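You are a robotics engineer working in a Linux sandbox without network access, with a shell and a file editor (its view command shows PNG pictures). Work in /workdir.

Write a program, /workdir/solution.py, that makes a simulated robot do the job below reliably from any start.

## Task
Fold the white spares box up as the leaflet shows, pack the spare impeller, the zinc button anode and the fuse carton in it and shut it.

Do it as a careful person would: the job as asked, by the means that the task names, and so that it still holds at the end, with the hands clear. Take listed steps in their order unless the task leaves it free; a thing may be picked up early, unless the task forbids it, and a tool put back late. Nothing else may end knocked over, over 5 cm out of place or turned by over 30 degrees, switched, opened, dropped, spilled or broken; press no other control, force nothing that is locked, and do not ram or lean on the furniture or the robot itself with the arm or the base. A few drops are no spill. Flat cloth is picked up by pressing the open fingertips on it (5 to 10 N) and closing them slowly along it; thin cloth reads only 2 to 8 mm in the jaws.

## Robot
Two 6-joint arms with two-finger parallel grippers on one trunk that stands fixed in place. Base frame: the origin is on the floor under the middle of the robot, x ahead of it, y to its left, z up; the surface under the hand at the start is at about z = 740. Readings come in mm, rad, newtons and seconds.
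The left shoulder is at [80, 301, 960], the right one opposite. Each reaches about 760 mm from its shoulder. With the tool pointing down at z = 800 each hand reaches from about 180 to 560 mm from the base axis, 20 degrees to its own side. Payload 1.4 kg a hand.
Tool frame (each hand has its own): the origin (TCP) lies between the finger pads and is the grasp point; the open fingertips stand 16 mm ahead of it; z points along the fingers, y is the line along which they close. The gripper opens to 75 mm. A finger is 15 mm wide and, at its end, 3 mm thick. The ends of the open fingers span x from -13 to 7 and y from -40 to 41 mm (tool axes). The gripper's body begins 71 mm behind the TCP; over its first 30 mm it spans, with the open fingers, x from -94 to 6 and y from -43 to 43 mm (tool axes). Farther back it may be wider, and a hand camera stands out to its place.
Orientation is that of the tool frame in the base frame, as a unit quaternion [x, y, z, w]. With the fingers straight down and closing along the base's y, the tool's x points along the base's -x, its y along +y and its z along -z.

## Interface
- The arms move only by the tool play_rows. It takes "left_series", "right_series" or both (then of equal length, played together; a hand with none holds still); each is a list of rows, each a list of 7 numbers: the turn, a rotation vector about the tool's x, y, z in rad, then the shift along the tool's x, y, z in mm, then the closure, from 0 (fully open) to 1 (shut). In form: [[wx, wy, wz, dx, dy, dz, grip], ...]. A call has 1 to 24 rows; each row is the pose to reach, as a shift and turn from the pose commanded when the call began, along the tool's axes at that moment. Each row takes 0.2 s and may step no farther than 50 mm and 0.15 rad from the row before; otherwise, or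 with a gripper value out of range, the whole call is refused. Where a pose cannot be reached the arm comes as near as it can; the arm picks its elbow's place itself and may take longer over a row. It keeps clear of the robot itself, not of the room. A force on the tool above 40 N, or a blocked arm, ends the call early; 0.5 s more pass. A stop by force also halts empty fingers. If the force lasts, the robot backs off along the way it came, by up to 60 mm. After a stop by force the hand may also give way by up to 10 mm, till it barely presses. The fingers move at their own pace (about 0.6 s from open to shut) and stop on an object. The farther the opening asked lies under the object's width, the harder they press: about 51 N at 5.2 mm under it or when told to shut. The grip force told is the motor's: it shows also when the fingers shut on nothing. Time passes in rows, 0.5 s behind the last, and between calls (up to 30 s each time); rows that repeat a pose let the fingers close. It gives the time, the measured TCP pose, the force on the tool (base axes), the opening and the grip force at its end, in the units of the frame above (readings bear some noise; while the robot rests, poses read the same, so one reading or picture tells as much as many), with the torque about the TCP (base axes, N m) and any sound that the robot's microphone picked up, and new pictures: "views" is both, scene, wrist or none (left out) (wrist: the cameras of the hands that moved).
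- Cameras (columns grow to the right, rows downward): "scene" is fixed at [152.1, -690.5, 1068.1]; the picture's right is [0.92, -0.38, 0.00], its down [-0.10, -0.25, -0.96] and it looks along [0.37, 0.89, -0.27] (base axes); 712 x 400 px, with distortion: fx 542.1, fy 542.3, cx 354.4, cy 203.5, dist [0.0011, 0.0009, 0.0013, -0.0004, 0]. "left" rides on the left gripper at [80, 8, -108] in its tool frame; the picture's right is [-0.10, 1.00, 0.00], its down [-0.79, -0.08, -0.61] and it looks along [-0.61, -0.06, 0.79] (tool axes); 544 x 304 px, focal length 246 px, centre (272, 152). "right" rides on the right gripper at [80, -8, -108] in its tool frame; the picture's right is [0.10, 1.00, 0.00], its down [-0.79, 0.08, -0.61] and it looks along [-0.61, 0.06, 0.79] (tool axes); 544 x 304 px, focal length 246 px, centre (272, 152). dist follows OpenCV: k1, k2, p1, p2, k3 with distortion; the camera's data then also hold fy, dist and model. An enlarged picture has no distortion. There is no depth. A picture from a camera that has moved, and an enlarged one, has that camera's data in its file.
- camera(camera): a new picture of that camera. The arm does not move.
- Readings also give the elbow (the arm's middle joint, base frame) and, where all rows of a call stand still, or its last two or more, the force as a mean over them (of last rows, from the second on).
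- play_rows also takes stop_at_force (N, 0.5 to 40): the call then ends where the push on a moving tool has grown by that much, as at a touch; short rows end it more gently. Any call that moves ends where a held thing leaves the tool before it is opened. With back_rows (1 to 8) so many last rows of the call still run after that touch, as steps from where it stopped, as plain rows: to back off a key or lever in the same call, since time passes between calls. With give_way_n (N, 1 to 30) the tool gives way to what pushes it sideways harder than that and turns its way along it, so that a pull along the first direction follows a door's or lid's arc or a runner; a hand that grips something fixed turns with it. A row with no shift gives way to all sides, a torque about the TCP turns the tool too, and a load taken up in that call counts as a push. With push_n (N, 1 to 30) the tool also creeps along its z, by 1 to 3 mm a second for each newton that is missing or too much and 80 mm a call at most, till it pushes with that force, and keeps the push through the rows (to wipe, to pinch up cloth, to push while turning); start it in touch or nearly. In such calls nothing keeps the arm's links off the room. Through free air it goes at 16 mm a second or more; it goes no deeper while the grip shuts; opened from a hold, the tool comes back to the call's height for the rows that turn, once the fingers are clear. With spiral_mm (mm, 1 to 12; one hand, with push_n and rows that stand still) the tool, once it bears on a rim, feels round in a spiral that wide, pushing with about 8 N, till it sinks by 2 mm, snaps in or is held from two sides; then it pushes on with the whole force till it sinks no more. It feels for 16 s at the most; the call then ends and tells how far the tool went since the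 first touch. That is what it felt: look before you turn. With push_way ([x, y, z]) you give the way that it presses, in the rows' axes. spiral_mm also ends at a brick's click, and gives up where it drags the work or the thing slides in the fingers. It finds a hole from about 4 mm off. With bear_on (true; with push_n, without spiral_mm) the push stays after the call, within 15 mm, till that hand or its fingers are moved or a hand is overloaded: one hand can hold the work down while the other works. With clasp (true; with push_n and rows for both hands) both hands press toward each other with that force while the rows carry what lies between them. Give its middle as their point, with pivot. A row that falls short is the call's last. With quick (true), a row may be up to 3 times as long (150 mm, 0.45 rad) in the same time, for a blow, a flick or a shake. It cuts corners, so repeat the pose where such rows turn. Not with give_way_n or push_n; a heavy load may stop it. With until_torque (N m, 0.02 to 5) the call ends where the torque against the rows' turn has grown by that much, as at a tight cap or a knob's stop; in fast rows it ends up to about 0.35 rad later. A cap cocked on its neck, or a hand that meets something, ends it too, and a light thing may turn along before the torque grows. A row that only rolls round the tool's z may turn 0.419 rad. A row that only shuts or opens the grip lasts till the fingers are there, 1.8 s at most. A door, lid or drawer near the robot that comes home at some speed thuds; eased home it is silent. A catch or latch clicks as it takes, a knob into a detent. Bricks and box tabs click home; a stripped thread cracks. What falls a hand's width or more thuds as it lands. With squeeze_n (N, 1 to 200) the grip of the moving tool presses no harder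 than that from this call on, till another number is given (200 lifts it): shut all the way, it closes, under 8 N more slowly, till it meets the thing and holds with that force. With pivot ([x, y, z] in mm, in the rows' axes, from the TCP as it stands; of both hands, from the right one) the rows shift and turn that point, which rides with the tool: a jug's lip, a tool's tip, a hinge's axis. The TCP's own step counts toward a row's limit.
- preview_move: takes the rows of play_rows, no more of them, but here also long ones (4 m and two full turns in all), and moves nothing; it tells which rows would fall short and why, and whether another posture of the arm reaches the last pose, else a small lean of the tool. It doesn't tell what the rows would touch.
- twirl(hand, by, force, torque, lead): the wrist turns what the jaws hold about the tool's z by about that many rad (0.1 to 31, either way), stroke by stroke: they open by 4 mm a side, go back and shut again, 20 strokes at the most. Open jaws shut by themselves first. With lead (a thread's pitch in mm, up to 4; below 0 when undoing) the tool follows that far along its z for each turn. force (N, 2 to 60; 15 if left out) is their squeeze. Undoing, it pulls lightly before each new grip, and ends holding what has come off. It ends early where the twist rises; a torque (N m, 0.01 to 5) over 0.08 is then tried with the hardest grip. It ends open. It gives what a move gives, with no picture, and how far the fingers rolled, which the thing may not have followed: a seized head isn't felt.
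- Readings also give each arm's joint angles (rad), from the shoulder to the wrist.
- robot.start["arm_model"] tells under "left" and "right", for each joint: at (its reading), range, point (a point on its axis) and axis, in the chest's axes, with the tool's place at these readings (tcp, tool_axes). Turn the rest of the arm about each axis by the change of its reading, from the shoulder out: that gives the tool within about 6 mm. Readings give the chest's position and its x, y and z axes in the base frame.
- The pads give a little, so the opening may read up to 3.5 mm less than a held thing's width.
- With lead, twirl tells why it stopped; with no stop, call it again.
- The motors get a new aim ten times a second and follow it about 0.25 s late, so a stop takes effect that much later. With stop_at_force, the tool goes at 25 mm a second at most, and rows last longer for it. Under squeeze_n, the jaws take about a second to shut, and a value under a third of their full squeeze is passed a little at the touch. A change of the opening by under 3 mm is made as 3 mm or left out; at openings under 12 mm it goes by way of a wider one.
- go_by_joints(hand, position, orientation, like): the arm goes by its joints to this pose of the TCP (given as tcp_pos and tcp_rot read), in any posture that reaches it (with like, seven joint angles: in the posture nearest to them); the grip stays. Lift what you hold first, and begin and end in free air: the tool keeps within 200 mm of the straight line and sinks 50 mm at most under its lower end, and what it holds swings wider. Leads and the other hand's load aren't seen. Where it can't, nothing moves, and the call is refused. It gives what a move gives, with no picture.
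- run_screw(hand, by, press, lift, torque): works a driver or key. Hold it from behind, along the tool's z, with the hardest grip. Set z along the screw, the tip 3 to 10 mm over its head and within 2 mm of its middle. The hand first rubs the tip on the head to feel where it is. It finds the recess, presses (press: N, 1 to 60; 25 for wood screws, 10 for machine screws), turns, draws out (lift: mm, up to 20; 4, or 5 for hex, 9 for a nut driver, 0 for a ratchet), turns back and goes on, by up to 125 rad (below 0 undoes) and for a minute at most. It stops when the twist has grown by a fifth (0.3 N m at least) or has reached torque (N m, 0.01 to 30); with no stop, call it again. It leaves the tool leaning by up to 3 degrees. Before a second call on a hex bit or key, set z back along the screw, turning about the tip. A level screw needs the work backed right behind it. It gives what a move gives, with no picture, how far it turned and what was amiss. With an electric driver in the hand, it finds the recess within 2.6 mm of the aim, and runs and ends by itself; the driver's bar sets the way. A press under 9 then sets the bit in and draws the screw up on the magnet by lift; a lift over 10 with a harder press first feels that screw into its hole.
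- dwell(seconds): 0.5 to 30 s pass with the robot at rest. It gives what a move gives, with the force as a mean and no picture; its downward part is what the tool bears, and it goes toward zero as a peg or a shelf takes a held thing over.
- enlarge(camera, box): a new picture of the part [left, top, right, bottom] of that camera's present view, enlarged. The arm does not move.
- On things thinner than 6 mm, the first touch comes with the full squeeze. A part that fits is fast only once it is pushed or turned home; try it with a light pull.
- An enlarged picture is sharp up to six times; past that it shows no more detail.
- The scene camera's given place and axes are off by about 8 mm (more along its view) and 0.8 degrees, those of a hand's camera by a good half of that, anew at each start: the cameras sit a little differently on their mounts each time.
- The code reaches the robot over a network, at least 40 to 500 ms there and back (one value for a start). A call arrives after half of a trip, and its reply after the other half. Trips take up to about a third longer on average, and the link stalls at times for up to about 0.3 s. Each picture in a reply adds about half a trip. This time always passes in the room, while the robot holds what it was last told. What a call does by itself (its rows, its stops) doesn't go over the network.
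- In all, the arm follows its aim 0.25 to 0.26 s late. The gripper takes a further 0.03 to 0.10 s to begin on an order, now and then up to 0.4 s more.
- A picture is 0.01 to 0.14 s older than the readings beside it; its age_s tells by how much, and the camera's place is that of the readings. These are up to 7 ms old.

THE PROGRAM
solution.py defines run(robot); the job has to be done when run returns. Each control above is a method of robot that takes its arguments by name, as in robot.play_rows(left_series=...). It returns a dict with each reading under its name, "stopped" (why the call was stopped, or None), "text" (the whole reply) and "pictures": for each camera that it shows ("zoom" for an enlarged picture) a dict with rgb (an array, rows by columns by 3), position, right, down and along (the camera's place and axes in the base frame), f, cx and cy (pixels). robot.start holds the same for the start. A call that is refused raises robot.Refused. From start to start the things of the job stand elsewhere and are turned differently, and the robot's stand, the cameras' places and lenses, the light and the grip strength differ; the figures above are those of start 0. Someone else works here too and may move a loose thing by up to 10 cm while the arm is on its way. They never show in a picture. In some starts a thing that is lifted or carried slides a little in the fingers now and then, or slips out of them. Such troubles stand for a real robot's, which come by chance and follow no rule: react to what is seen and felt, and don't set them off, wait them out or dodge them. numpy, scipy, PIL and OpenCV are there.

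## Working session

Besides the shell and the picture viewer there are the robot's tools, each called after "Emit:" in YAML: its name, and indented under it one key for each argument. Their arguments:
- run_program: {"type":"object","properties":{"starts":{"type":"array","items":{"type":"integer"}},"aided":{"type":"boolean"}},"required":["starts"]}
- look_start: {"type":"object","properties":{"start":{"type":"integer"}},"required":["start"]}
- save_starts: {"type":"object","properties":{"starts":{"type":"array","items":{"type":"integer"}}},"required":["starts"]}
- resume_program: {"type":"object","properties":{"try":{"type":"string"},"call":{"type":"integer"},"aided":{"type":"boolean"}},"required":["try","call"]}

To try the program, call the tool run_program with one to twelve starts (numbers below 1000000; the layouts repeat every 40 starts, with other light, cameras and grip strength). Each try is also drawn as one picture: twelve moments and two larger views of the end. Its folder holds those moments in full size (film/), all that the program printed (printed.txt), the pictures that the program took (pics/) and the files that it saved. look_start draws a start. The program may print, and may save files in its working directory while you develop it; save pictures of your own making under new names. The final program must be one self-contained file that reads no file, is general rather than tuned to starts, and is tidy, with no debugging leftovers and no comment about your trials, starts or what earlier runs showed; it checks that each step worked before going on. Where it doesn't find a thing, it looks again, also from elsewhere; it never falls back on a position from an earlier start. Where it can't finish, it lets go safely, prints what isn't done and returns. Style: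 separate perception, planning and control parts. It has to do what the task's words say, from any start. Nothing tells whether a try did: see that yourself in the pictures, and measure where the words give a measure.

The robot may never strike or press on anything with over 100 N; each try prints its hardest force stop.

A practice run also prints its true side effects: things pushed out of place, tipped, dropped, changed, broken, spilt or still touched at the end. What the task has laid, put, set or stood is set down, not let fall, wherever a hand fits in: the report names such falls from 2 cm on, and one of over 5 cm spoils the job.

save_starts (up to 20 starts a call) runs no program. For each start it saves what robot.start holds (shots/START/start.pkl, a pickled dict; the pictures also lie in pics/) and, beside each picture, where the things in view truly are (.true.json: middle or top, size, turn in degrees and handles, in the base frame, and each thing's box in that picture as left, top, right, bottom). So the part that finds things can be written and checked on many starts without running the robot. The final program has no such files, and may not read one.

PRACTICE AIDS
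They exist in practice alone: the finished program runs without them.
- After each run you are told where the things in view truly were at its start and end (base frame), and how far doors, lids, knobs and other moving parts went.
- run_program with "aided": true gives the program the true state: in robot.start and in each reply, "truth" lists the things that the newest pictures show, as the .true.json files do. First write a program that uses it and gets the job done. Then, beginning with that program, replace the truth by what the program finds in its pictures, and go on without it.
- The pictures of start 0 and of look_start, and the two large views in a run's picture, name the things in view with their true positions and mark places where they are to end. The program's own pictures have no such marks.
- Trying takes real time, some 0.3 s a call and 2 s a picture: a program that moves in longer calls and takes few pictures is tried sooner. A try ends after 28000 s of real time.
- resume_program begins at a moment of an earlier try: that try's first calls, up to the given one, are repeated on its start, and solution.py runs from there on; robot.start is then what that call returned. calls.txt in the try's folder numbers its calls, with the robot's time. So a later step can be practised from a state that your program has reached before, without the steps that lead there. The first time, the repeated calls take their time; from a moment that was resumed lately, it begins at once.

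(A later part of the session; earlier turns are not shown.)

```bash
cd /workdir && cat src/c_box.py src/a_geometry.py && cat dev/h.py && cat dev/lg.sh
```

```text
# =============================================================================
# Model of the box
# =============================================================================

# The box frame has its origin on the table under the middle of the floor; y points to the lid.
CARD = 3.0
HALF_X, HALF_Y, WALL = 96.5, 76.5, 53.0
EAR_HINGE, EAR = 73.2, 59.5
WING_HINGE, WING = 92.1, 44.6
LID, FLAP, WALL_TOP, INNER = 143.1, 44.0, 6.7, 51.7


def symmetric(half):
    return half + [(-x, y) for x, y in half[::-1]]


def mirrored(outline, sx, sy=1):
    outline = [(sx * x, sy * y) for x, y in outline]
    return outline if sx * sy > 0 else outline[::-1]


def make_panels():
    """name: (parent, point of the crease, its axis, outline anticlockwise), all in the flat blank."""
    panels = {
        "floor": (None, None, None, symmetric([(96.5, -76.5), (96.5, 76.5)])),
        "front": ("floor", (0, -76.5), -X, symmetric([(97.8, -129.5), (97.8, -84), (96.5, -76.5)])),
        "top": ("front", (0, -129.5), -X, symmetric([(93.2, -136.2), (93.5, -129.5)])),
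        "inner": ("top", (0, -136.2), -X, symmetric([(36, -188), (37.5, -191), (68.5, -191), (70, -188),
                                                    (90.5, -188), (93.2, -136.2)])),
        "back": ("floor", (0, 76.5), X, symmetric([(96.5, 76.5), (96.5, 129.6)])),
        "lid": ("back", (0, 129.6), X, symmetric([(92.3, 129.6), (92.3, 272.7)])),
        "flap": ("lid", (0, 272.7), X, symmetric([(87.2, 272.7), (75.2, 316.7)])),
    }
    side = [(96.5, -73.2), (149.3, -73.2), (149.3, 73.2), (96.5, 73.2)]
    ear = [(100, 73.2), (147.5, 73.2), (147.5, 113.2), (137.5, 133), (100, 133)]
    wing = [(92.1, 136), (99, 137.3), (110, 144), (119, 153), (128, 167), (136.7, 185), (136.7, 248), (92.1, 265.6)]
    for s, sign in ((1, "+"), (-1, "-")):
        panels["side" + sign] = ("floor", (s * HALF_X, 0), -s * Y, mirrored(side, s))
        panels["front ear" + sign] = ("side" + sign, (0, -EAR_HINGE), -X, mirrored(ear, s, -1))
        panels["back ear" + sign] = ("side" + sign, (0, EAR_HINGE), X, mirrored(ear, s))
        panels["wing" + sign] = ("lid", (s * WING_HINGE, 0), -s * Y, mirrored(wing, s))
    return panels


PANELS = make_panels()
CREASES = list(PANELS)[1:]


def panel_poses(place, angles):
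    """For each panel, the motion that takes it from the flat blank to where it is."""
    poses = {"floor": place}
    for name, (parent, point, axis, _) in PANELS.items():
        if parent:
            poses[name] = poses[parent] @ about((*point, CARD / 2), turn(axis, angles.get(name, 0.0)))
    return poses


def box_hulls(place, angles):
    return [carry(P, [(*corner, z) for corner in PANELS[name][3] for z in (0, CARD)])
            for name, P in panel_poses(place, angles).items()]


def hull_planes(outline):
    hull = cv2.convexHull(np.array(outline, np.float32))[:, 0].astype(float)
    along = np.roll(hull, -1, 0) - hull
    normal = np.column_stack([along[:, 1], -along[:, 0]]) / np.linalg.norm(along, axis=1)[:, None]
    return normal, (hull * normal).sum(1)


PANEL_PLANES = {name: hull_planes(panel[3]) for name, panel in PANELS.items()}


def beside(name, points):
    """How far points of the flat blank lie outside a panel."""
    normal, offset = PANEL_PLANES[name]
    return (points[..., :2] @ normal.T - offset).max(-1)


def panel_distance(name, place, points):
    p = (points - place[:3, 3]) @ place[:3, :3]
    out, over = beside(name, p), np.abs(p[:, 2] - CARD / 2) - CARD / 2
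    return np.hypot(np.maximum(out, 0), np.maximum(over, 0)) + np.minimum(np.maximum(out, over), 0)


def edge_samples(outline, step):
    """Points along an outline, and the outward normals there."""
    points, normals = [], []
    for a, b in zip(np.array(outline, float), np.roll(np.array(outline, float), -1, 0)):
        length = np.linalg.norm(b - a)
        if length > 10:
            d = (b - a) / length
            for t in np.linspace(3, length - 3, max(2, int((length - 6) / step) + 1)):
                points.append([*(a + t * d), 0])
                normals.append([d[1], -d[0], 0])
    return np.array(points), np.array(normals)


def on_blank(points, margin=0.0):
    return np.any([beside(name, points) < margin for name in PANELS], 0)


def make_blank_rim():
    points, normals = map(np.vstack, zip(*(edge_samples(panel[3], 4.0) for panel in PANELS.values())))
    free = ~on_blank(points + 4.5 * normals) & ~on_blank(points + 8 * normals)
    return points[free] + CARD * Z, normals[free]


def make_edges():
    """Short pieces of the panels' edge faces, and the two slots: (panel, four corners, normal, whether it is cut)."""
    pieces = [(0, [(s * x, y, CARD) for x, y in ((36.5, -72), (69.5, -72), (69.5, -67.7), (36.5, -67.7))], Z, True) for s in (1, -1)]
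    for k, panel in enumerate(PANELS.values()):
        outline = np.array([(*corner, 0) for corner in panel[3]])
        for a, b in zip(outline, np.roll(outline, -1, 0)):
            stops, normal = np.linspace(a, b, 2 + int(np.linalg.norm(b - a) / 13)), np.cross(unit(b - a), Z)
            pieces += [(k, [p, q, q + CARD * Z, p + CARD * Z], normal, not on_blank((p + q) / 2 + normal)) for p, q in zip(stops, stops[1:])]
    return Edges(*map(np.array, zip(*pieces)))


Edges = collections.namedtuple("Edges", "panel corners normal cut")
BLANK_RIM, EDGES = make_blank_rim(), make_edges()


# =============================================================================
# Models of the other things
# =============================================================================

LEAFLET_SIZE, LEAFLET_LEAN = (420.0, 297.0), 30.0


def leaflet_distance(stand, points):
    """Distance from the wedge that the leaflet and its prop fill."""
    x, y, z = carry(inverse(stand), points).T
    width, length = LEAFLET_SIZE
    return np.max([z * sind(LEAFLET_LEAN) - x * cosd(LEAFLET_LEAN), np.abs(y) - width / 2 - 10,
                   z - length * cosd(LEAFLET_LEAN)], 0)


def leaflet_hull(stand):
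    width, length = LEAFLET_SIZE
    sheet = box_surface((-8, -width / 2 - 10, 0), (0, width / 2 + 10, length + 10), 30) @ turn(Y, LEAFLET_LEAN).T
    return carry(stand, np.vstack([sheet, sheet * (1.2, 1, 0)]))


class Table:
    """The table's top: a rectangle with these limits along axes that are turned by yaw."""

    DEPTH = 640.0

    def __init__(self, yaw, near, right, left):
        self.place, self.low, self.high = on_table(0, 0, yaw), np.array([near, right]), np.array([near + self.DEPTH, left])
        self.hull = carry(self.place, box_surface((*self.low, -1), (*self.high, 0), 40))

    def inset(self, points):
        return -box_distance(carry(inverse(self.place), points)[..., :2], self.low, self.high)


def drum(foot, top, height):
    return np.array([(r * cosd(a), r * sind(a), z) for r, z in ((foot, 0), (top, height)) for a in range(0, 360, 15)])


# hull: standing on the origin; width: what the jaws read on it; slot: its place (u, v) in the box.
Spare = collections.namedtuple("Spare", "hull colour radius width squeeze slot")
SPARES = {"impeller": Spare(drum(24, 24, 22), "dark", 26, 49, 20, (-38, 27)),
          "anode": Spare(drum(23, 19, 20) + 2 * Z, "grey", 24, 47, 40, (38, 27)),
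          "carton": Spare(box_surface((-37.5, -22.5, 0), (37.5, 22.5, 20), 80), "yellow", 44, 45, 14, (0, -31))}
"""Fold the white spares box, pack the three spares in it and shut it."""
import collections
import copy
import functools
import itertools
import re

import cv2
import numpy as np
from scipy.optimize import least_squares
from scipy.spatial.distance import cdist
from scipy.spatial.transform import Rotation

# =============================================================================
# Geometry (mm and degrees; a pose is a 4 x 4 matrix)
# =============================================================================

HANDS = ("left", "right")
SIDE = {"left": 1, "right": -1}
TABLE = 740.0
X, Y, Z = np.eye(3)


class Trouble(Exception):
    """A step did not work and cannot be put right."""


class Hitch(Exception):
    """A try at a step went wrong; the step may be tried again."""


def opposite(hand):
    return HANDS[1 - HANDS.index(hand)]


def unit(v):
    v = np.asarray(v, float)
    return v / np.linalg.norm(v)


def cosd(a):
    return np.cos(np.radians(a))


def sind(a):
    return np.sin(np.radians(a))


def wrap(a):
    return (a + 180.0) % 360.0 - 180.0


def spin(rotvec):
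    return cv2.Rodrigues(np.asarray(rotvec, float))[0]


def spin_of(rot):
    return Rotation.from_matrix(rot).as_rotvec()


def turn(axis, angle):
    return spin(unit(axis) * np.radians(angle))


def pose(rot=None, at=(0, 0, 0)):
    T = np.eye(4)
    T[:3, :3] = np.eye(3) if rot is None else rot
    T[:3, 3] = at
    return T


def inverse(T):
    return pose(T[:3, :3].T, -T[:3, :3].T @ T[:3, 3])


def carry(T, points):
    return np.asarray(points, float) @ T[:3, :3].T + T[:3, 3]


def shifted(T, by):
    return pose(T[:3, :3], T[:3, 3] + by)


def about(point, rot):
    """The motion that turns by rot about the point."""
    point = np.asarray(point, float)
    return pose(rot, point - rot @ point)


def nudge(x):
    """The small motion given by a shift and a rotation vector."""
    return pose(spin(x[3:6]), x[:3])


def on_table(x, y, yaw):
    return pose(turn(Z, yaw), (x, y, TABLE))


def yaw_of(T):
    return azimuth_of(T[:3, 0])


def blend(A, B, s):
    rot = A[:3, :3] @ spin(s * spin_of(A[:3, :3].T @ B[:3, :3]))
    return pose(rot, A[:3, 3] + s * (B[:3, 3] - A[:3, 3]))


def azimuth_of(v):
    return float(np.degrees(np.arctan2(v[1], v[0])))


def gap(A, B):
    """Distance and angle between two poses."""
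    angle = np.linalg.norm(spin_of(A[:3, :3].T @ B[:3, :3]))
    return float(np.linalg.norm(A[:3, 3] - B[:3, 3])), float(np.degrees(angle))


def axes(z, x):
    """The rotation with this z axis whose x axis is nearest to x."""
    z = unit(z)
    x = unit(np.asarray(x, float) - z * np.dot(x, z))
    return np.column_stack([x, np.cross(z, x), z])


def box_surface(low, high, step):
    ticks = [np.linspace(a, b, max(2, int(np.ceil((b - a) / step)) + 1)) for a, b in zip(low, high)]
    points = np.stack(np.meshgrid(*ticks, indexing="ij"), -1).reshape(-1, 3)
    return points[((points == low) | (points == high)).any(1)]


def box_distance(points, low, high):
    d = np.maximum(low - points, points - high)
    return np.linalg.norm(np.maximum(d, 0), axis=-1) + np.minimum(d.max(-1), 0)


DOWN = axes(-Z, -X)



# ---------------- development harness ----------------
import pickle, os, sys, time, types, traceback, gzip
np.set_printoptions(precision=1, suppress=True, linewidth=220)
TRIES = 2; RESUME = None; UNTIL = None; TRUST = False
_LOG = open('log.txt', 'w')
def log(*a): print(*a, file=_LOG, flush=True)
_m = types.ModuleType('sol'); sys.modules['sol'] = _m
def _export():
    for k, v in list(globals().items()):
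        if isinstance(v, type) and not v.__module__.startswith(('scipy', 'numpy')): v.__module__ = 'sol'; setattr(_m, k, v)
CENTRES={'':('floor',(0,0)),'right back ear':('back ear+',(123,102.6)),'left back ear':('back ear-',(-123,102.6)),'right lid wing':('wing+',(112.3,204.6)),'left lid wing':('wing-',(-112.3,204.6)),'back wall':('back',(0,103.2)),'right side':('side+',(123.1,0)),'left side':('side-',(-123.1,0)),'lid':('lid',(0,201.3)),'inner wall':('inner',(0,-162.5)),'wall top':('top',(0,-133.1)),'front wall':('front',(0,-103.2)),'lid flap':('flap',(0,294.7)),'right front ear':('front ear+',(123,-102.5)),'left front ear':('front ear-',(-123,-102.5))}
ITEMS={'spare impeller':'impeller','zinc button anode':'anode','fuse carton':'carton'}
def short(k): return k.replace(' ear','E').replace('front','f').replace('back','b').replace('side','s').replace('wing','w').replace('inner','in')
class Truth:
    def __init__(s): s.B=None; s.ang=dict.fromkeys(CREASES,0.0); s.W=np.eye(4); s.items={}; s.fresh=set(); s.tilt=0
    def update(s,L):
        T={t['name'].replace('white spares box','').strip():t for t in L}
        for k,n in ITEMS.items():
            if k in T: s.items[n]=(T[k]['centre'],T[k].get('yaw',0),T[k].get('tilt',0))
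        if '' in T:
            s.tilt=T[''].get('tilt',0)
            s.B=on_table(*T['']['centre'][:2],T['']['yaw'])
        fresh={CENTRES[k][0] for k,t in T.items() if 'now' in t and k in CENTRES}
        for k,t in T.items():
            if 'now' in t and k in CENTRES: s.ang[CENTRES[k][0]]=t['now']
        s.fresh|=fresh
        seen=[(CENTRES[k],t['centre']) for k,t in T.items() if k in CENTRES]
        if len(seen)>2 and s.B is not None:
            free=[n for n in('back','lid','side+','side-','front','top') if n not in fresh]
            x0=np.r_[s.B[:2,3],yaw_of(s.B),[s.ang[n] for n in free]]
            def f(x):
                P=panel_poses(on_table(*x[:3]),{**s.ang,**dict(zip(free,x[3:]))})
                return np.r_[np.concatenate([carry(P[n],[*c,1.5])-q for (n,c),q in seen]),0.05*(x-x0)]
            s.B=on_table(*least_squares(f,x0).x[:3])
class Counted:
    def __init__(s,robot,calls=0): s.inner=robot; s.calls=calls; s.start=robot.start; s.Refused=robot.Refused; s.truth=Truth()
    def __getattr__(s,n):
        f=getattr(s.inner,n)
        def g(**k):
            s.calls+=1; r=f(**k)
            if n=='camera' and r.get('truth'): s.truth.update(r['truth'])
            for l in r.get('text','').split('\n'):
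                if l and not re.match(r' *(clock|left_|right_|chest|left joints|right joints|stops so far)',l) and n not in('camera','enlarge'): log('   TEXT',s.calls,l.replace('hand out of reach, approached as far as the arm can','OOR').replace('the arm would meet','meets').replace('(the readings are from after the stop); the commanded pose is now the measured one','')[:170])
            return r
        return g
def pl(T): return f"({T[0,3]:.0f},{T[1,3]:.0f},{yaw_of(T):.1f})"
def angs(a,keys=None): return ' '.join(f"{short(k)}={v:.0f}" for k,v in a.items() if (abs(v)>2.5 if keys is None else k in keys))
def wrap_method(cls,name):
    def deco(f):
        old=getattr(cls,name); setattr(cls,name,lambda self,*a,**k:f(old,self,*a,**k)); return f
    return deco
LOOKS=[]
_locate_box=locate_box
def locate_box(pictures,place,angles,before,loose):
    st=_locate_box(pictures,place,angles,before,loose); LOOKS.append((list(pictures),place,dict(angles),dict(before),st)); return st
def slim(p):
    q=copy.copy(p); q.classes=None; return q
@wrap_method(Worker,'look')
def _look(old,j,hands,subject=(),doubt=1.0):
    r=j.arms.robot; t=r.truth; t.fresh=set(); LOOKS.clear(); t0=time.process_time()
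    try: old(j,hands,subject,doubt)
    finally:
        if LOOKS:
            pics,place,angles,bef,fit=LOOKS[-1]; st=fit.shape; s=f"  look {r.calls} {hands[0][0]}{len(pics)} {pl(st.place)} mis {fit.misfit():.2f} d{Doubt(st,subject,j.loose(),pics).left().max():.1f} {angs(st.angles,subject)} [{time.process_time()-t0:.0f}s]"
            if t.B is not None:
                D=inverse(t.W@t.B)@st.place; s+=f" err({D[0,3]:.1f},{D[1,3]:.1f},{yaw_of(D):.1f}) "+' '.join(f"{short(k)}:{st.angles[k]:.0f}/{t.ang[k]:.0f}" for k in CREASES if k in t.fresh and(abs(st.angles[k]-t.ang[k])>3.5 or k in subject))+(f' tilt{t.tilt}' if t.tilt else '')
            log(s)
            with gzip.open(f'look{r.calls:04d}.pkl.gz','wb',compresslevel=1) as f: pickle.dump(dict(pics=[slim(p) for p in pics],pal=j.palettes,place=place,angles=angles,before=bef,state=(st.place,st.angles),B=None if t.B is None else t.W@t.B,ang=dict(t.ang),fresh=set(t.fresh)),f)
    if TRUST and t.B is not None: j.set_place(t.W@t.B); j.angles.update({k:t.ang[k] for k in t.fresh})
@wrap_method(Worker,'travel')
def _travel(old,j,hand,q,grip=None):
    old(j,hand,q,grip)
    if j.tight<-1: log('   tight route',hand,round(j.tight),j.arms.robot.calls)
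@wrap_method(Worker,'see_spares')
def _see(old,j,p):
    f=old(j,p); t=j.arms.robot.truth
    with gzip.open(f'spare{j.arms.robot.calls:04d}.pkl.gz','wb',compresslevel=1) as g: pickle.dump(dict(pic=slim(p),pal=j.palettes,place=j.place,angles=dict(j.angles),packed=set(j.packed),found=f,spares=dict(j.spares),true={n:(carry(t.W,v[0]),v[1],v[2]) for n,v in t.items.items()}),g)
    log('  spares',j.arms.robot.calls,p.camera[0],*[f"{n}{pl(j.spares[n])}"+(f" err{(j.spares[n][:3,3]-carry(t.W,t.items[n][0]))[:2]}" if n in t.items else '') for n in f]); return f
@wrap_method(Worker,'perform')
def _perform(old,j,script):
    c=j.arms.robot.calls
    try: old(j,script)
    finally: log('  script',getattr(script,'name',''),f"{c}-{j.arms.robot.calls}",f"w{j.arms.width(script.hand):.1f}")
_sinit=Script.__init__
def _named(self,*a,**k): _sinit(self,*a,**k); self.name=sys._getframe(1).f_code.co_name
Script.__init__=_named
_print=print
def print(*a,**k):
    _print(*a,**k)
    if not k: _print('  PRINT',*a,file=_LOG,flush=True)
@wrap_method(Arms,'ease')
def _ease(old,a,h):
    f=np.array(a.reply[h+'_wrist_force']); old(a,h); log('   hold reads',f,'->',np.array(a.reply[h+'_wrist_force']),'push',a.push[h])
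@wrap_method(Job,'grasp')
def _grasp(old,j,name,plan):
    tr=old(j,name,plan); log('  grasp',name,j.arms.robot.calls,tr and (tr.hand,pl(tr.take),round(np.degrees(np.arccos(-tr.take[2,2]))),'->',pl(tr.put),round(j.arms.width(tr.hand),1))); return tr
@wrap_method(Job,'calibrate')
def _cal(old,j,hand,count):
    c=j.arms.robot.calls; p=old(j,hand,count); t=j.arms.robot.truth
    if t.B is not None: t.W=j.place@inverse(t.B)
    log('  calibrate',hand,f"{c}-{j.arms.robot.calls}",pl(j.place),'true',t.B is not None and pl(t.B),'misfit',round(j.calibration.solve(1),2),'tips',j.calibration.fingertips.get(hand) is not None); return p
SENT=[]; PEEK=[]; SPLIT=[0]
def peek(a,tag=''):
    r=a.robot; t=r.truth; t.fresh=set()
    for c in PEEK[0]: r.camera(camera=c)
    log('    peek',r.calls,tag,pl(t.W@t.B),' '.join(f"{short(k)}={t.ang[k]:.1f}" for k in PEEK[1] if k in t.fresh),f'tilt{t.tilt}' if t.tilt else '',*[f"{h[0]}:d{(a.at(h)-a.goal(h))[:3,3].round().astype(int)} r{np.degrees(spin_of((inverse(a.goal(h))@a.at(h))[:3,:3])).round().astype(int)} f{a.felt(h).round().astype(int)} w{a.width(h):.1f} g{a.reply[h+'_gripper_force']:.0f}" for h in PEEK[2]])
@wrap_method(Arms,'move')
def _move(old,a,ways,*x,**k):
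    if PEEK and SPLIT[0] and len(ways)==1:
        (h,w),=ways.items()
        for i in range(0,len(w),SPLIT[0]): old(a,{h:w[i:i+SPLIT[0]]},*x,**k); peek(a)
        return
    old(a,ways,*x,**k)
    if PEEK: peek(a)
@wrap_method(Arms,'send')
def _send(old,a,orders,o):
    try: return old(a,orders,o)
    finally: SENT.append((a.robot.calls,{h:(a.at(h),a.goal(h),a.felt(h),a.width(h),a.push[h],np.array(a.reply[h+'_wrist_force'])) for h in HANDS},list(orders)))
def checkpoint(j,k):
    r=j.arms.robot; reply=j.arms.reply; j.arms.robot=None; j.arms.reply={k:v for k,v in reply.items() if k not in('pictures','truth')}
    try:
        with gzip.open(f'stage{k:02d}.pkl.gz','wb',compresslevel=1) as f: pickle.dump((j,r.calls,r.truth),f)
    finally: j.arms.robot=r; j.arms.reply=reply
def run(robot):
    _export(); first=0
    if RESUME:
        job,calls,truth=pickle.load(gzip.open(RESUME)); job.arms.robot=Counted(robot,calls); job.arms.robot.truth=truth; job.arms.reply=robot.start; job.__dict__.setdefault('locked',()); first=int(RESUME.split('stage')[1][:2])+1
        keep=job.angles; job.angles=dict.fromkeys(CREASES,0.0); job.sites=plan_sites(job,job.models); job.angles=keep
        log('  sites',' | '.join(f"{n} {pl(s.place)}={s.score:.0f}" for n,s in job.sites.items()))
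    else: job=Job(Arms(Counted(robot)))
    r=job.arms.robot; what='start'
    try:
        for k,(what,action) in enumerate(job.stages()):
            if k<first: continue
            if UNTIL is not None and k>UNTIL: break
            log(f"STAGE {k} {what} call {r.calls} clock {job.arms.reply['clock']:.0f} {time.strftime('%H:%M:%S')}"); job.persist(action,TRIES)
            if k==0: log('  leaflet',pl(job.leaflet),'table',yaw_of(job.table.place),job.table.low,job.table.high,' | '.join(f"{n} {pl(s.place)}={s.score:.0f}" for n,s in job.sites.items()))
            checkpoint(job,k); log('  saved',k,r.calls)
        else: print('ALL DONE',r.calls); log('ALL DONE',angs(job.angles),'TRUE',angs(r.truth.ang))
        if UNTIL is None: job.withdraw()
    except Exception as e:
        print('FAILED',what,r.calls,repr(e)[:200]); log('FAILED',what,traceback.format_exc()[-900:])
    pickle.dump(SENT,open('sent.pkl','wb'))
#!/bin/bash
# lg.sh RUN [fromstage [tostage]]
sed -n "/^STAGE ${2:-0} /,/^STAGE ${3:-99} /p" /workdir/runs/$1/log.txt | grep -v 'saved\|hold reads\|^  File\|^    \+[~^]\|^    raise\|^    log\|Traceback' | sed 's/ clock [0-9]* [0-9:]*$//; s/ \[[0-9]*s\]//; s/; the commanded pose is now the measured one//' | cut -c1-${W:-170}
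```

```bash
cd /workdir && dev/lg.sh 063_start21 11 | head -50; echo; dev/lg.sh 063_start3 16 | head -30; echo; dev/lg.sh 063_start14 2 | head -30
```

```text
STAGE 11 lock the inner wall call 304
   TEXT 313 stopped in row 3 (right hand): the held thing left the tool
   TEXT 315 stopped in row 3 (right hand): the held thing left the tool
  script roll_over 304-317 w27.4
  script squeeze_wall 317-320 w26.5
  script squeeze_wall 320-323 w26.4
  script squeeze_wall 323-326 w26.4
   TEXT 327 stopped in row 12 (left hand): the force on the tool passed its limit at 40 N 
  script push_inner_wall 326-330 w20.6
  look 336 r2 (431,-46,4.4) mis 1.23 d0.6  err(0.4,2.1,-0.6) f:82/90 top:65/78 in:77/101 fE+:84/90 fE-:84/90
  PRINT A try failed, as the inner wall does not stay down
  look 343 l1 (430,-45,4.7) mis 0.84 d0.8  err(-1.1,0.7,-0.2) top:63/78 in:77/101 fE-:84/90
  script hold_floor 343-349 w0.0
  look 351 r1 (429,-43,5.0) mis 1.39 d0.9 f=88 err(-0.9,3.1,0.1) f:88/90 top:64/78 in:77/101 fE-:86/90
  script roll_over 351-358 w28.7
  script squeeze_wall 358-361 w26.4
   TEXT 362 stopped in row 10 (left hand): the force on the tool passed its limit at 40 N 
   TEXT 364 heard: click, click
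  script push_inner_wall 361-365 w20.6
  look 371 r2 (432,-63,4.4) mis 1.31 d0.6  err(1.4,1.9,0.1) 
  script press_wall_top 371-377 w0.0
STAGE 12 raise the back wall and the lid call 377
  script hold_front 378-386 w8.7
  look 389 l1 (412,74,4.4) mis 1.48 d0.9  err(-2.7,1.5,0.0) bE+:89/86 bE-:89/85
  script raise_lid 389-401 w30.1
  look 409 l4 (567,38,68.1) mis 3.64 d0.5 b=7 err(156.3,-37.3,66.2) top:90/94 b:7/40 lid:-21/91 flap:-6/14 bE+:91/87
  PRINT A try failed, as the box is not to be made out
  look 424 l4 (430,-28,9.1) mis 4.15 d2.8 b=36 lid=8 flap=6 err(18.6,-14.4,13.1) b:36/8 lid:8/56 flap:6/17 bE-:94/87
  PRINT A try failed, as the box is not to be made out
  look 439 l4 (424,-31,4.3) mis 3.48 d4.0 b=46 lid=0 flap=-7 err(12.7,-17.7,8.3) b:46/8 lid:0/56 flap:-7/17 bE+:90/86 bE-:98/87
  PRINT A try failed, as the box is not to be made out
  PRINT FAILED raise the back wall and the lid 439 Trouble('all tries have failed')
sol.Trouble: all tries have failed


STAGE 16 pack the impeller call 393
  spares 396 l impeller(494,466,0.0) err[3.7 1.2] anode(650,282,0.0) err[0.7 1. ]
  spares 401 l anode(650,280,0.0) err[ 0.7 -0.5]
  spares 403 l impeller(493,466,0.0) err[2.2 1.2] anode(650,282,0.0) err[1.7 1.5]
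  spares 407 l anode(649,280,0.0) err[ 0.2 -0.5]
  spares 409 l impeller(493,467,0.0) err[2.2 1.7] anode(651,282,0.0) err[2.2 1. ]
  spares 414 l anode(649,282,0.0) err[0.2 1.5]
  spares 416 l impeller(493,466,0.0) err[2.2 1.2] anode(651,282,0.0) err[2.2 1.5]
  spares 420 l anode(648,280,0.0) err[-0.3 -0.5]
  spares 422 l impeller(492,466,0.0) err[1.7 0.7] anode(652,283,0.0) err[2.7 2.5]
  spares 425 l anode(650,279,0.0) err[ 0.7 -1.5]
  spares 427 l impeller(494,466,0.0) err[2.7 1.2] anode(650,283,0.0) err[1.2 2.5]
  PRINT A try failed, as the impeller does not show clearly
  look 430 l1 (414,-141,-5.2) mis 0.89 d0.8  err(0.6,-2.0,0.3) 
  spares 433 l impeller(492,466,0.0) err[1.7 1.2] anode(651,282,0.0) err[2.2 1.5]
  spares 438 l anode(650,280,0.0) err[ 0.7 -0. ]
  spares 440 l impeller(493,466,0.0) err[2.2 1.2] anode(650,282,0.0) err[1.2 1.5]
  spares 444 l anode(650,280,0.0) err[ 0.7 -0. ]
  spares 446 l impeller(492,466,0.0) err[1.7 1.2] anode(650,282,0.0) err[1.2 1.5]
  spares 449 l anode(649,280,0.0) err[ 0.2 -0.5]
  spares 451 l impeller(496,468,0.0) err[5.2 2.2] anode(651,282,0.0) err[2.2 1.5]
  spares 453 l anode(648,280,0.0) err[-0.8 -1. ]
  spares 455 l impeller(492,467,0.0) err[1.7 1.7] anode(652,282,0.0) err[3.2 1.5]
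  spares 458 l anode(650,279,0.0) err[ 1.2 -1.5]
  spares 460 l impeller(494,467,0.0) err[2.7 1.7] anode(651,282,0.0) err[2.2 2. ]
  PRINT A try failed, as the impeller does not show clearly
  look 463 l1 (414,-140,-5.1) mis 0.95 d0.8  err(0.7,-0.8,0.4) 
  spares 466 l impeller(492,466,0.0) err[1.7 1.2] anode(650,282,0.0) err[0.7 1.5]
  spares 468 l anode(650,280,0.0) err[ 1.2 -0. ]
  spares 470 l impeller(494,467,0.0) err[3.2 1.7] anode(652,282,0.0) err[2.7 1. ]

STAGE 2 raise the sides call 139
  script hold_floor 139-145 w0.0
  look 147 l1 (357,60,178.5) mis 0.60 d0.8 s-=0 err(0.3,-1.1,-0.1) s-:0/0
  script raise_side 147-160 w9.3
  PRINT A try failed, as the left jaws read 9.3 mm where they should hold card
  look 169 l2 (357,57,178.6) mis 1.18 d0.6 s-=68 fE-=0 err(0.3,1.0,-0.1) s-:68/67 fE-:0/34
STAGE 3 raise the sides call 169
  script hold_floor 169-173 w0.0
  look 175 l1 (357,56,177.9) mis 0.95 d0.9 s+=0 err(-0.3,2.0,-0.7) s+:0/0 fE-:0/34
  script raise_side 175-189 w25.5
  look 191 l1 (359,58,177.6) mis 1.15 d0.9 s+=82 err(-0.3,0.1,-0.3) s+:82/81 fE-:0/34
STAGE 4 raise the sides call 191
  script hold_floor 192-196 w0.0
  look 198 l1 (359,57,178.0) mis 0.77 d0.9 s-=67 err(-0.1,1.2,0.1) s-:67/67 fE-:0/34
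  script press_side 198-205 w0.0
  look 208 l1 (362,58,178.5) mis 0.97 d0.8 s-=66 err(-3.4,-0.0,0.6) s-:66/67 fE-:-12/34
  PRINT A try failed, as the card does not stay folded
  look 213 l1 (358,59,177.4) mis 1.15 d0.9 s-=68 fE-=2 bE-=-1 err(-0.5,-1.2,-0.5) s-:68/67 fE-:2/34 bE-:-1/-1
  script hold_floor 213-220 w0.0
  look 223 l1 (357,56,178.0) mis 0.78 d0.9 s-=66 err(-0.1,1.7,0.1) s-:66/67 fE-:2/34
  script press_side 223-231 w0.0
  look 234 l1 (360,57,178.5) mis 0.93 d0.8 s-=66 err(-2.9,-0.1,0.6) s-:66/67 fE-:-12/33
  PRINT A try failed, as the card does not stay folded
  look 243 l2 (356,57,177.8) mis 0.87 d0.7 s-=67 fE-=-0 bE-=-1 err(0.4,-0.5,-0.2) s-:67/67 fE-:-0/33 bE-:-1/-1
  script hold_floor 243-249 w0.0
  look 252 l1 (356,56,177.9) mis 0.74 d0.9 s-=66 err(0.5,1.1,-0.1) s-:66/67 fE-:-0/33
  script press_side 252-260 w0.0
  look 263 l1 (360,57,178.6) mis 0.96 d0.8 s-=66 err(-3.5,-0.0,0.5) s-:66/67 fE-:-12/33
  PRINT A try failed, as the card does not stay folded
  PRINT FAILED raise the sides 263 Trouble('all tries have failed')
```

```bash
cd /workdir && cat src/d_seeb.py && cat dev/ed.py
```

```text
def log_colour(rgb):
    """For each pixel: red against green, green against blue, and brightness, all as logarithms."""
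    g = np.log(cv2.GaussianBlur(rgb, (0, 0), 0.8).astype(np.float32) + 4)
    return np.dstack([g[..., 0] - g[..., 1], g[..., 1] - g[..., 2], g.mean(-1)])


class Palette:
    """How one camera renders the white card and the table, learnt from pictures of the flat blank."""

    def __init__(self, pictures, place):
        rim, outward = BLANK_RIM
        around = rim + 22 * outward - CARD * Z

        def colour(points):
            points = carry(place, points)
            return np.median(np.vstack([sample(log_colour(p.rgb), p.project(points)[0])[p.clear(points)] for p in pictures]), 0)

        self.white, self.table = colour(rim - 15 * outward), colour(around[~on_blank(around, 12)])

    def classes(self, rgb):
        """Which pixels look like the table, neutral, dark, mid grey and yellow, and how much like table or cut card."""
        colour = log_colour(rgb)
        red, yellow = np.moveaxis((colour - self.white)[..., :2], -1, 0)
        warm = (red + yellow) / (self.table - self.white)[:2].sum()
        hue = cv2.GaussianBlur(yellow - red - warm * ((self.table - self.white) @ (-1, 1, 0)), (0, 0), 1.5)
        level = colour[..., 2] - self.table[2]
        neutral = (np.abs(warm) < 0.45) & (np.abs(hue) < 0.2)
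        streak = cv2.morphologyEx(warm.clip(0) - 0.7 * level, cv2.MORPH_TOPHAT, np.ones((7, 7), np.uint8))
        olive = 5 * (hue - 0.03).clip(0)  # shaded card takes on the tint of the walls
        brown = np.maximum((warm - olive - 0.25) / 0.45, (streak - 0.1) / 0.4).clip(0, 1).astype(np.float32)
        table = (warm > 0.55) & (warm < 1.6) & (np.abs(hue) < 0.06) & (level > -1.0)
        return {"brown": brown, "table": table, "bare": np.abs(hue) < 0.035, "neutral": neutral, "dark": (level < -0.5) & ~table,
                "grey": neutral & (level > -0.5), "yellow": (yellow > 0.45) & (hue > 0.3)}


class Bench:
    """A plan of the table, from the votes of many pictures."""

    CELL, LOW, SHAPE = 5.0, np.array([-50.0, -900.0]), (220, 360)

    def __init__(self, blank):
        self.blank = blank
        self.grid = np.stack(np.meshgrid(*map(np.arange, self.SHAPE), indexing="ij"), -1) * self.CELL + self.LOW
        self.points = np.concatenate([self.grid, np.full(self.SHAPE + (1,), TABLE)], -1)
        self.votes = {name: np.zeros(self.SHAPE, np.float32) for name in ("all", "table", "neutral")}

    def add(self, picture):
        rays = self.points - picture.pose[:3, 3]
        steep = -rays[..., 2] / np.linalg.norm(rays, axis=-1)
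        weight = picture.clear(self.points) * (steep > 0.2) * steep
        card = on_blank(carry(inverse(self.blank), self.points), 8)
        pixels = picture.project(self.points)[0]
        self.votes["all"] += weight * ~card
        for name, image in (("table", picture.classes["table"] & picture.classes["bare"]), ("neutral", picture.classes["neutral"])):
            self.votes[name] += weight * ~card * sample(image.astype(np.float32), pixels)

    def share(self, name):
        return self.votes[name] / (self.votes["all"] + 0.2)

    def leaflet(self):
        """The middle of the leaflet's foot, with x pointing to its back."""
        half = LEAFLET_SIZE[0] / 2
        x, y = np.meshgrid(*[np.arange(-50, 51) * self.CELL] * 2, indexing="ij")
        body = ((x > 0) & (x < 90) & (np.abs(y) < half)).astype(np.float32)
        around = ((x > -35) & (x < 25) & (np.abs(y) < half + 35)) * (1 - body)
        table, neutral = self.share("table"), self.share("neutral")
        found = []
        for yaw in range(-80, 81, 2):
            M = cv2.getRotationMatrix2D((50, 50), yaw, 1)
            score = sum(cv2.filter2D(image, -1, cv2.warpAffine(kernel.astype(np.float32), M, (101, 101)), borderType=cv2.BORDER_CONSTANT)
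                        for image, kernel in ((neutral - 3 * table, body), (2 * table - neutral, around)))
            score[np.hypot(*np.moveaxis(self.grid, -1, 0)) < 380] = -np.inf
            i = np.unravel_index(score.argmax(), score.shape)
            found.append((float(score[i]) / body.sum(), *self.grid[i], yaw))
        score, x, y, yaw = max(found)
        return on_table(x, y, yaw) if score > 0.5 else None

    def outline(self):
        """The rectangle that the table fills."""
        seen = self.votes["all"] / (self.votes["all"] + 0.2)
        evidence = self.share("table") + self.share("neutral") - 0.6 * seen
        away = np.linalg.norm(self.grid - self.blank[:2, 3], axis=-1)

        def limit(along, within, start):
            bins = np.clip((along[within] - start) / self.CELL + 1, 0, 200).astype(int)
            sums = np.cumsum(np.bincount(bins, evidence[within], 201))
            return sums.max(), start + self.CELL * sums.argmax()

        found = []
        for yaw in range(-60, 61, 2):
            x, y = np.moveaxis(self.grid @ turn(Z, yaw)[:2, :2], -1, 0)
            x0, y0 = self.blank[:2, 3] @ turn(Z, yaw)[:2, :2]
            score, near = limit(-x, away < 480, 60 - x0)
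            within = (x > 20 - near) & (x < 400 - near)
            found.append((score - 3 * abs(yaw), yaw, -near, -limit(-y, within, 250 - y0)[1], limit(y, within, 250 + y0)[1]))
        return Table(*max(found)[1:])


def closed(mask, size):
    """The mask with its gaps up to this size filled."""
    return cv2.morphologyEx(mask.astype(np.float32), cv2.MORPH_CLOSE, cv2.getStructuringElement(cv2.MORPH_ELLIPSE, (int(size) | 1,) * 2))


def spot_spares(picture, masked):
    """Where the spares seem to lie in a picture: {name: (score, place)}; masked pixels tell nothing."""
    cell, low = 4.0, np.array([60.0, -850.0])
    grid = np.stack(np.meshgrid(np.arange(200), np.arange(425), indexing="ij"), -1) * cell + low
    points = np.concatenate([grid, np.full(grid.shape[:2] + (1,), TABLE + 12)], -1)
    rays = points - picture.pose[:3, 3]
    pixels = picture.project(points)[0]
    seen = picture.shows(points) & (sample(masked, pixels) == 0) & (-rays[..., 2] > 0.3 * np.linalg.norm(rays, axis=-1))
    radius = np.hypot(*np.meshgrid(*[np.arange(-18, 19) * cell] * 2))

    def mean(image, inner, outer):
        kernel = ((radius >= inner) & (radius <= outer)).astype(np.float32)
        return cv2.filter2D((image * seen).astype(np.float32), -1, kernel / kernel.sum(), borderType=cv2.BORDER_CONSTANT)

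    plan = {name: sample(image.astype(np.float32), pixels) for name, image in picture.classes.items()}
    other, found, plan["dark"] = 1 - plan["table"], {}, closed(plan["dark"] * seen, 5)
    far = np.min([np.linalg.norm(grid - arm_base(hand)[:2], axis=-1) for hand in HANDS], 0) > 700
    for name, (_, colour, *_) in SPARES.items():
        if name == "carton":
            score = np.minimum(2.5 * mean(plan[colour], 0, 30), mean(other, 0, 22)) - 2.5 * mean(other, 56, 70)
        else:
            score = mean(plan[colour], 0, 19) - 2.5 * mean(other, 42, 56)
        score -= 1.5 * np.maximum(0, 0.6 - mean(plan["table"], 44, 66)) + far
        i = np.unravel_index(score.argmax(), score.shape)
        if score[i] > 0.45:
            found[name] = float(score[i]), on_table(*grid[i], 0)
    return found


def fit_spare(picture, masked, name, place):
    """Fit a spare's hull to its blot on the table: (the part of the hull that the blot fills, place)."""
    hull, zoom = SPARES[name].hull, 2
    corners = picture.project(carry(place, drum(52 if name == "carton" else 36, 52 if name == "carton" else 36, 22)))[0]
    low, high = np.clip([corners.min(0), corners.max(0) + 1], 0, picture.size).astype(int)
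    window = np.s_[low[1]:high[1], low[0]:high[0]]
    blot = ~picture.classes["table"][window] & (masked[window] == 0) & (picture.covered([carry(place, 1.4 * drum(38, 38, 16))], 0)[window] > 0)
    blot = cv2.resize(blot.astype(np.float32), None, fx=zoom, fy=zoom)
    if name == "impeller":
        blot = closed(blot, 0.5 * (high - low).mean())
    blot = cv2.GaussianBlur(blot, (0, 0), 0.08 * (high - low).mean())

    def filled(x):
        pixels = (picture.project(carry(on_table(*x), hull))[0] - low + 0.5) * zoom - 0.5
        outline = cv2.convexHull(np.round(8 * pixels).astype(np.int32))
        shape = cv2.fillConvexPoly(np.zeros(blot.shape, np.uint8), outline, 255, cv2.LINE_AA, 3) / 255.0
        return float((blot * shape).sum() / max(shape.sum(), cv2.contourArea(outline) / 64))

    x = max((np.array([*place[:2, 3], yaw]) for yaw in (range(0, 180, 12) if name == "carton" else [0])), key=filled)
    moves = np.vstack([np.zeros(3)] + [s * e for e in np.diag([1, 1, 1.5])[:3 if name == "carton" else 2] for s in (1, -1)])
    for step in (4, 4, 2, 2, 2, 1, 1, 1, 1, 0.5, 0.5, 0.5):
        x = max(x + step * moves, key=filled)
    return filled(x), on_table(*x)

class F:
    def __init__(s,p): s.p='/workdir/'+p; s.s=open(s.p).read()
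    def rep(s,a,b):
        assert s.s.count(a)>=1,('missing',a); assert s.s.count(a)==1,('many',a); s.s=s.s.replace(a,b); return s
    def all(s,a,b):
        assert s.s.count(a)>=1,('missing',a); s.s=s.s.replace(a,b); return s
    def cut(s,a,b,new):
        i=s.s.index(a); j=len(s.s) if b is None else s.s.index(b,i+1); s.s=s.s[:i]+new+s.s[j:]; return s
    def save(s): open(s.p,'w').write(s.s)
```

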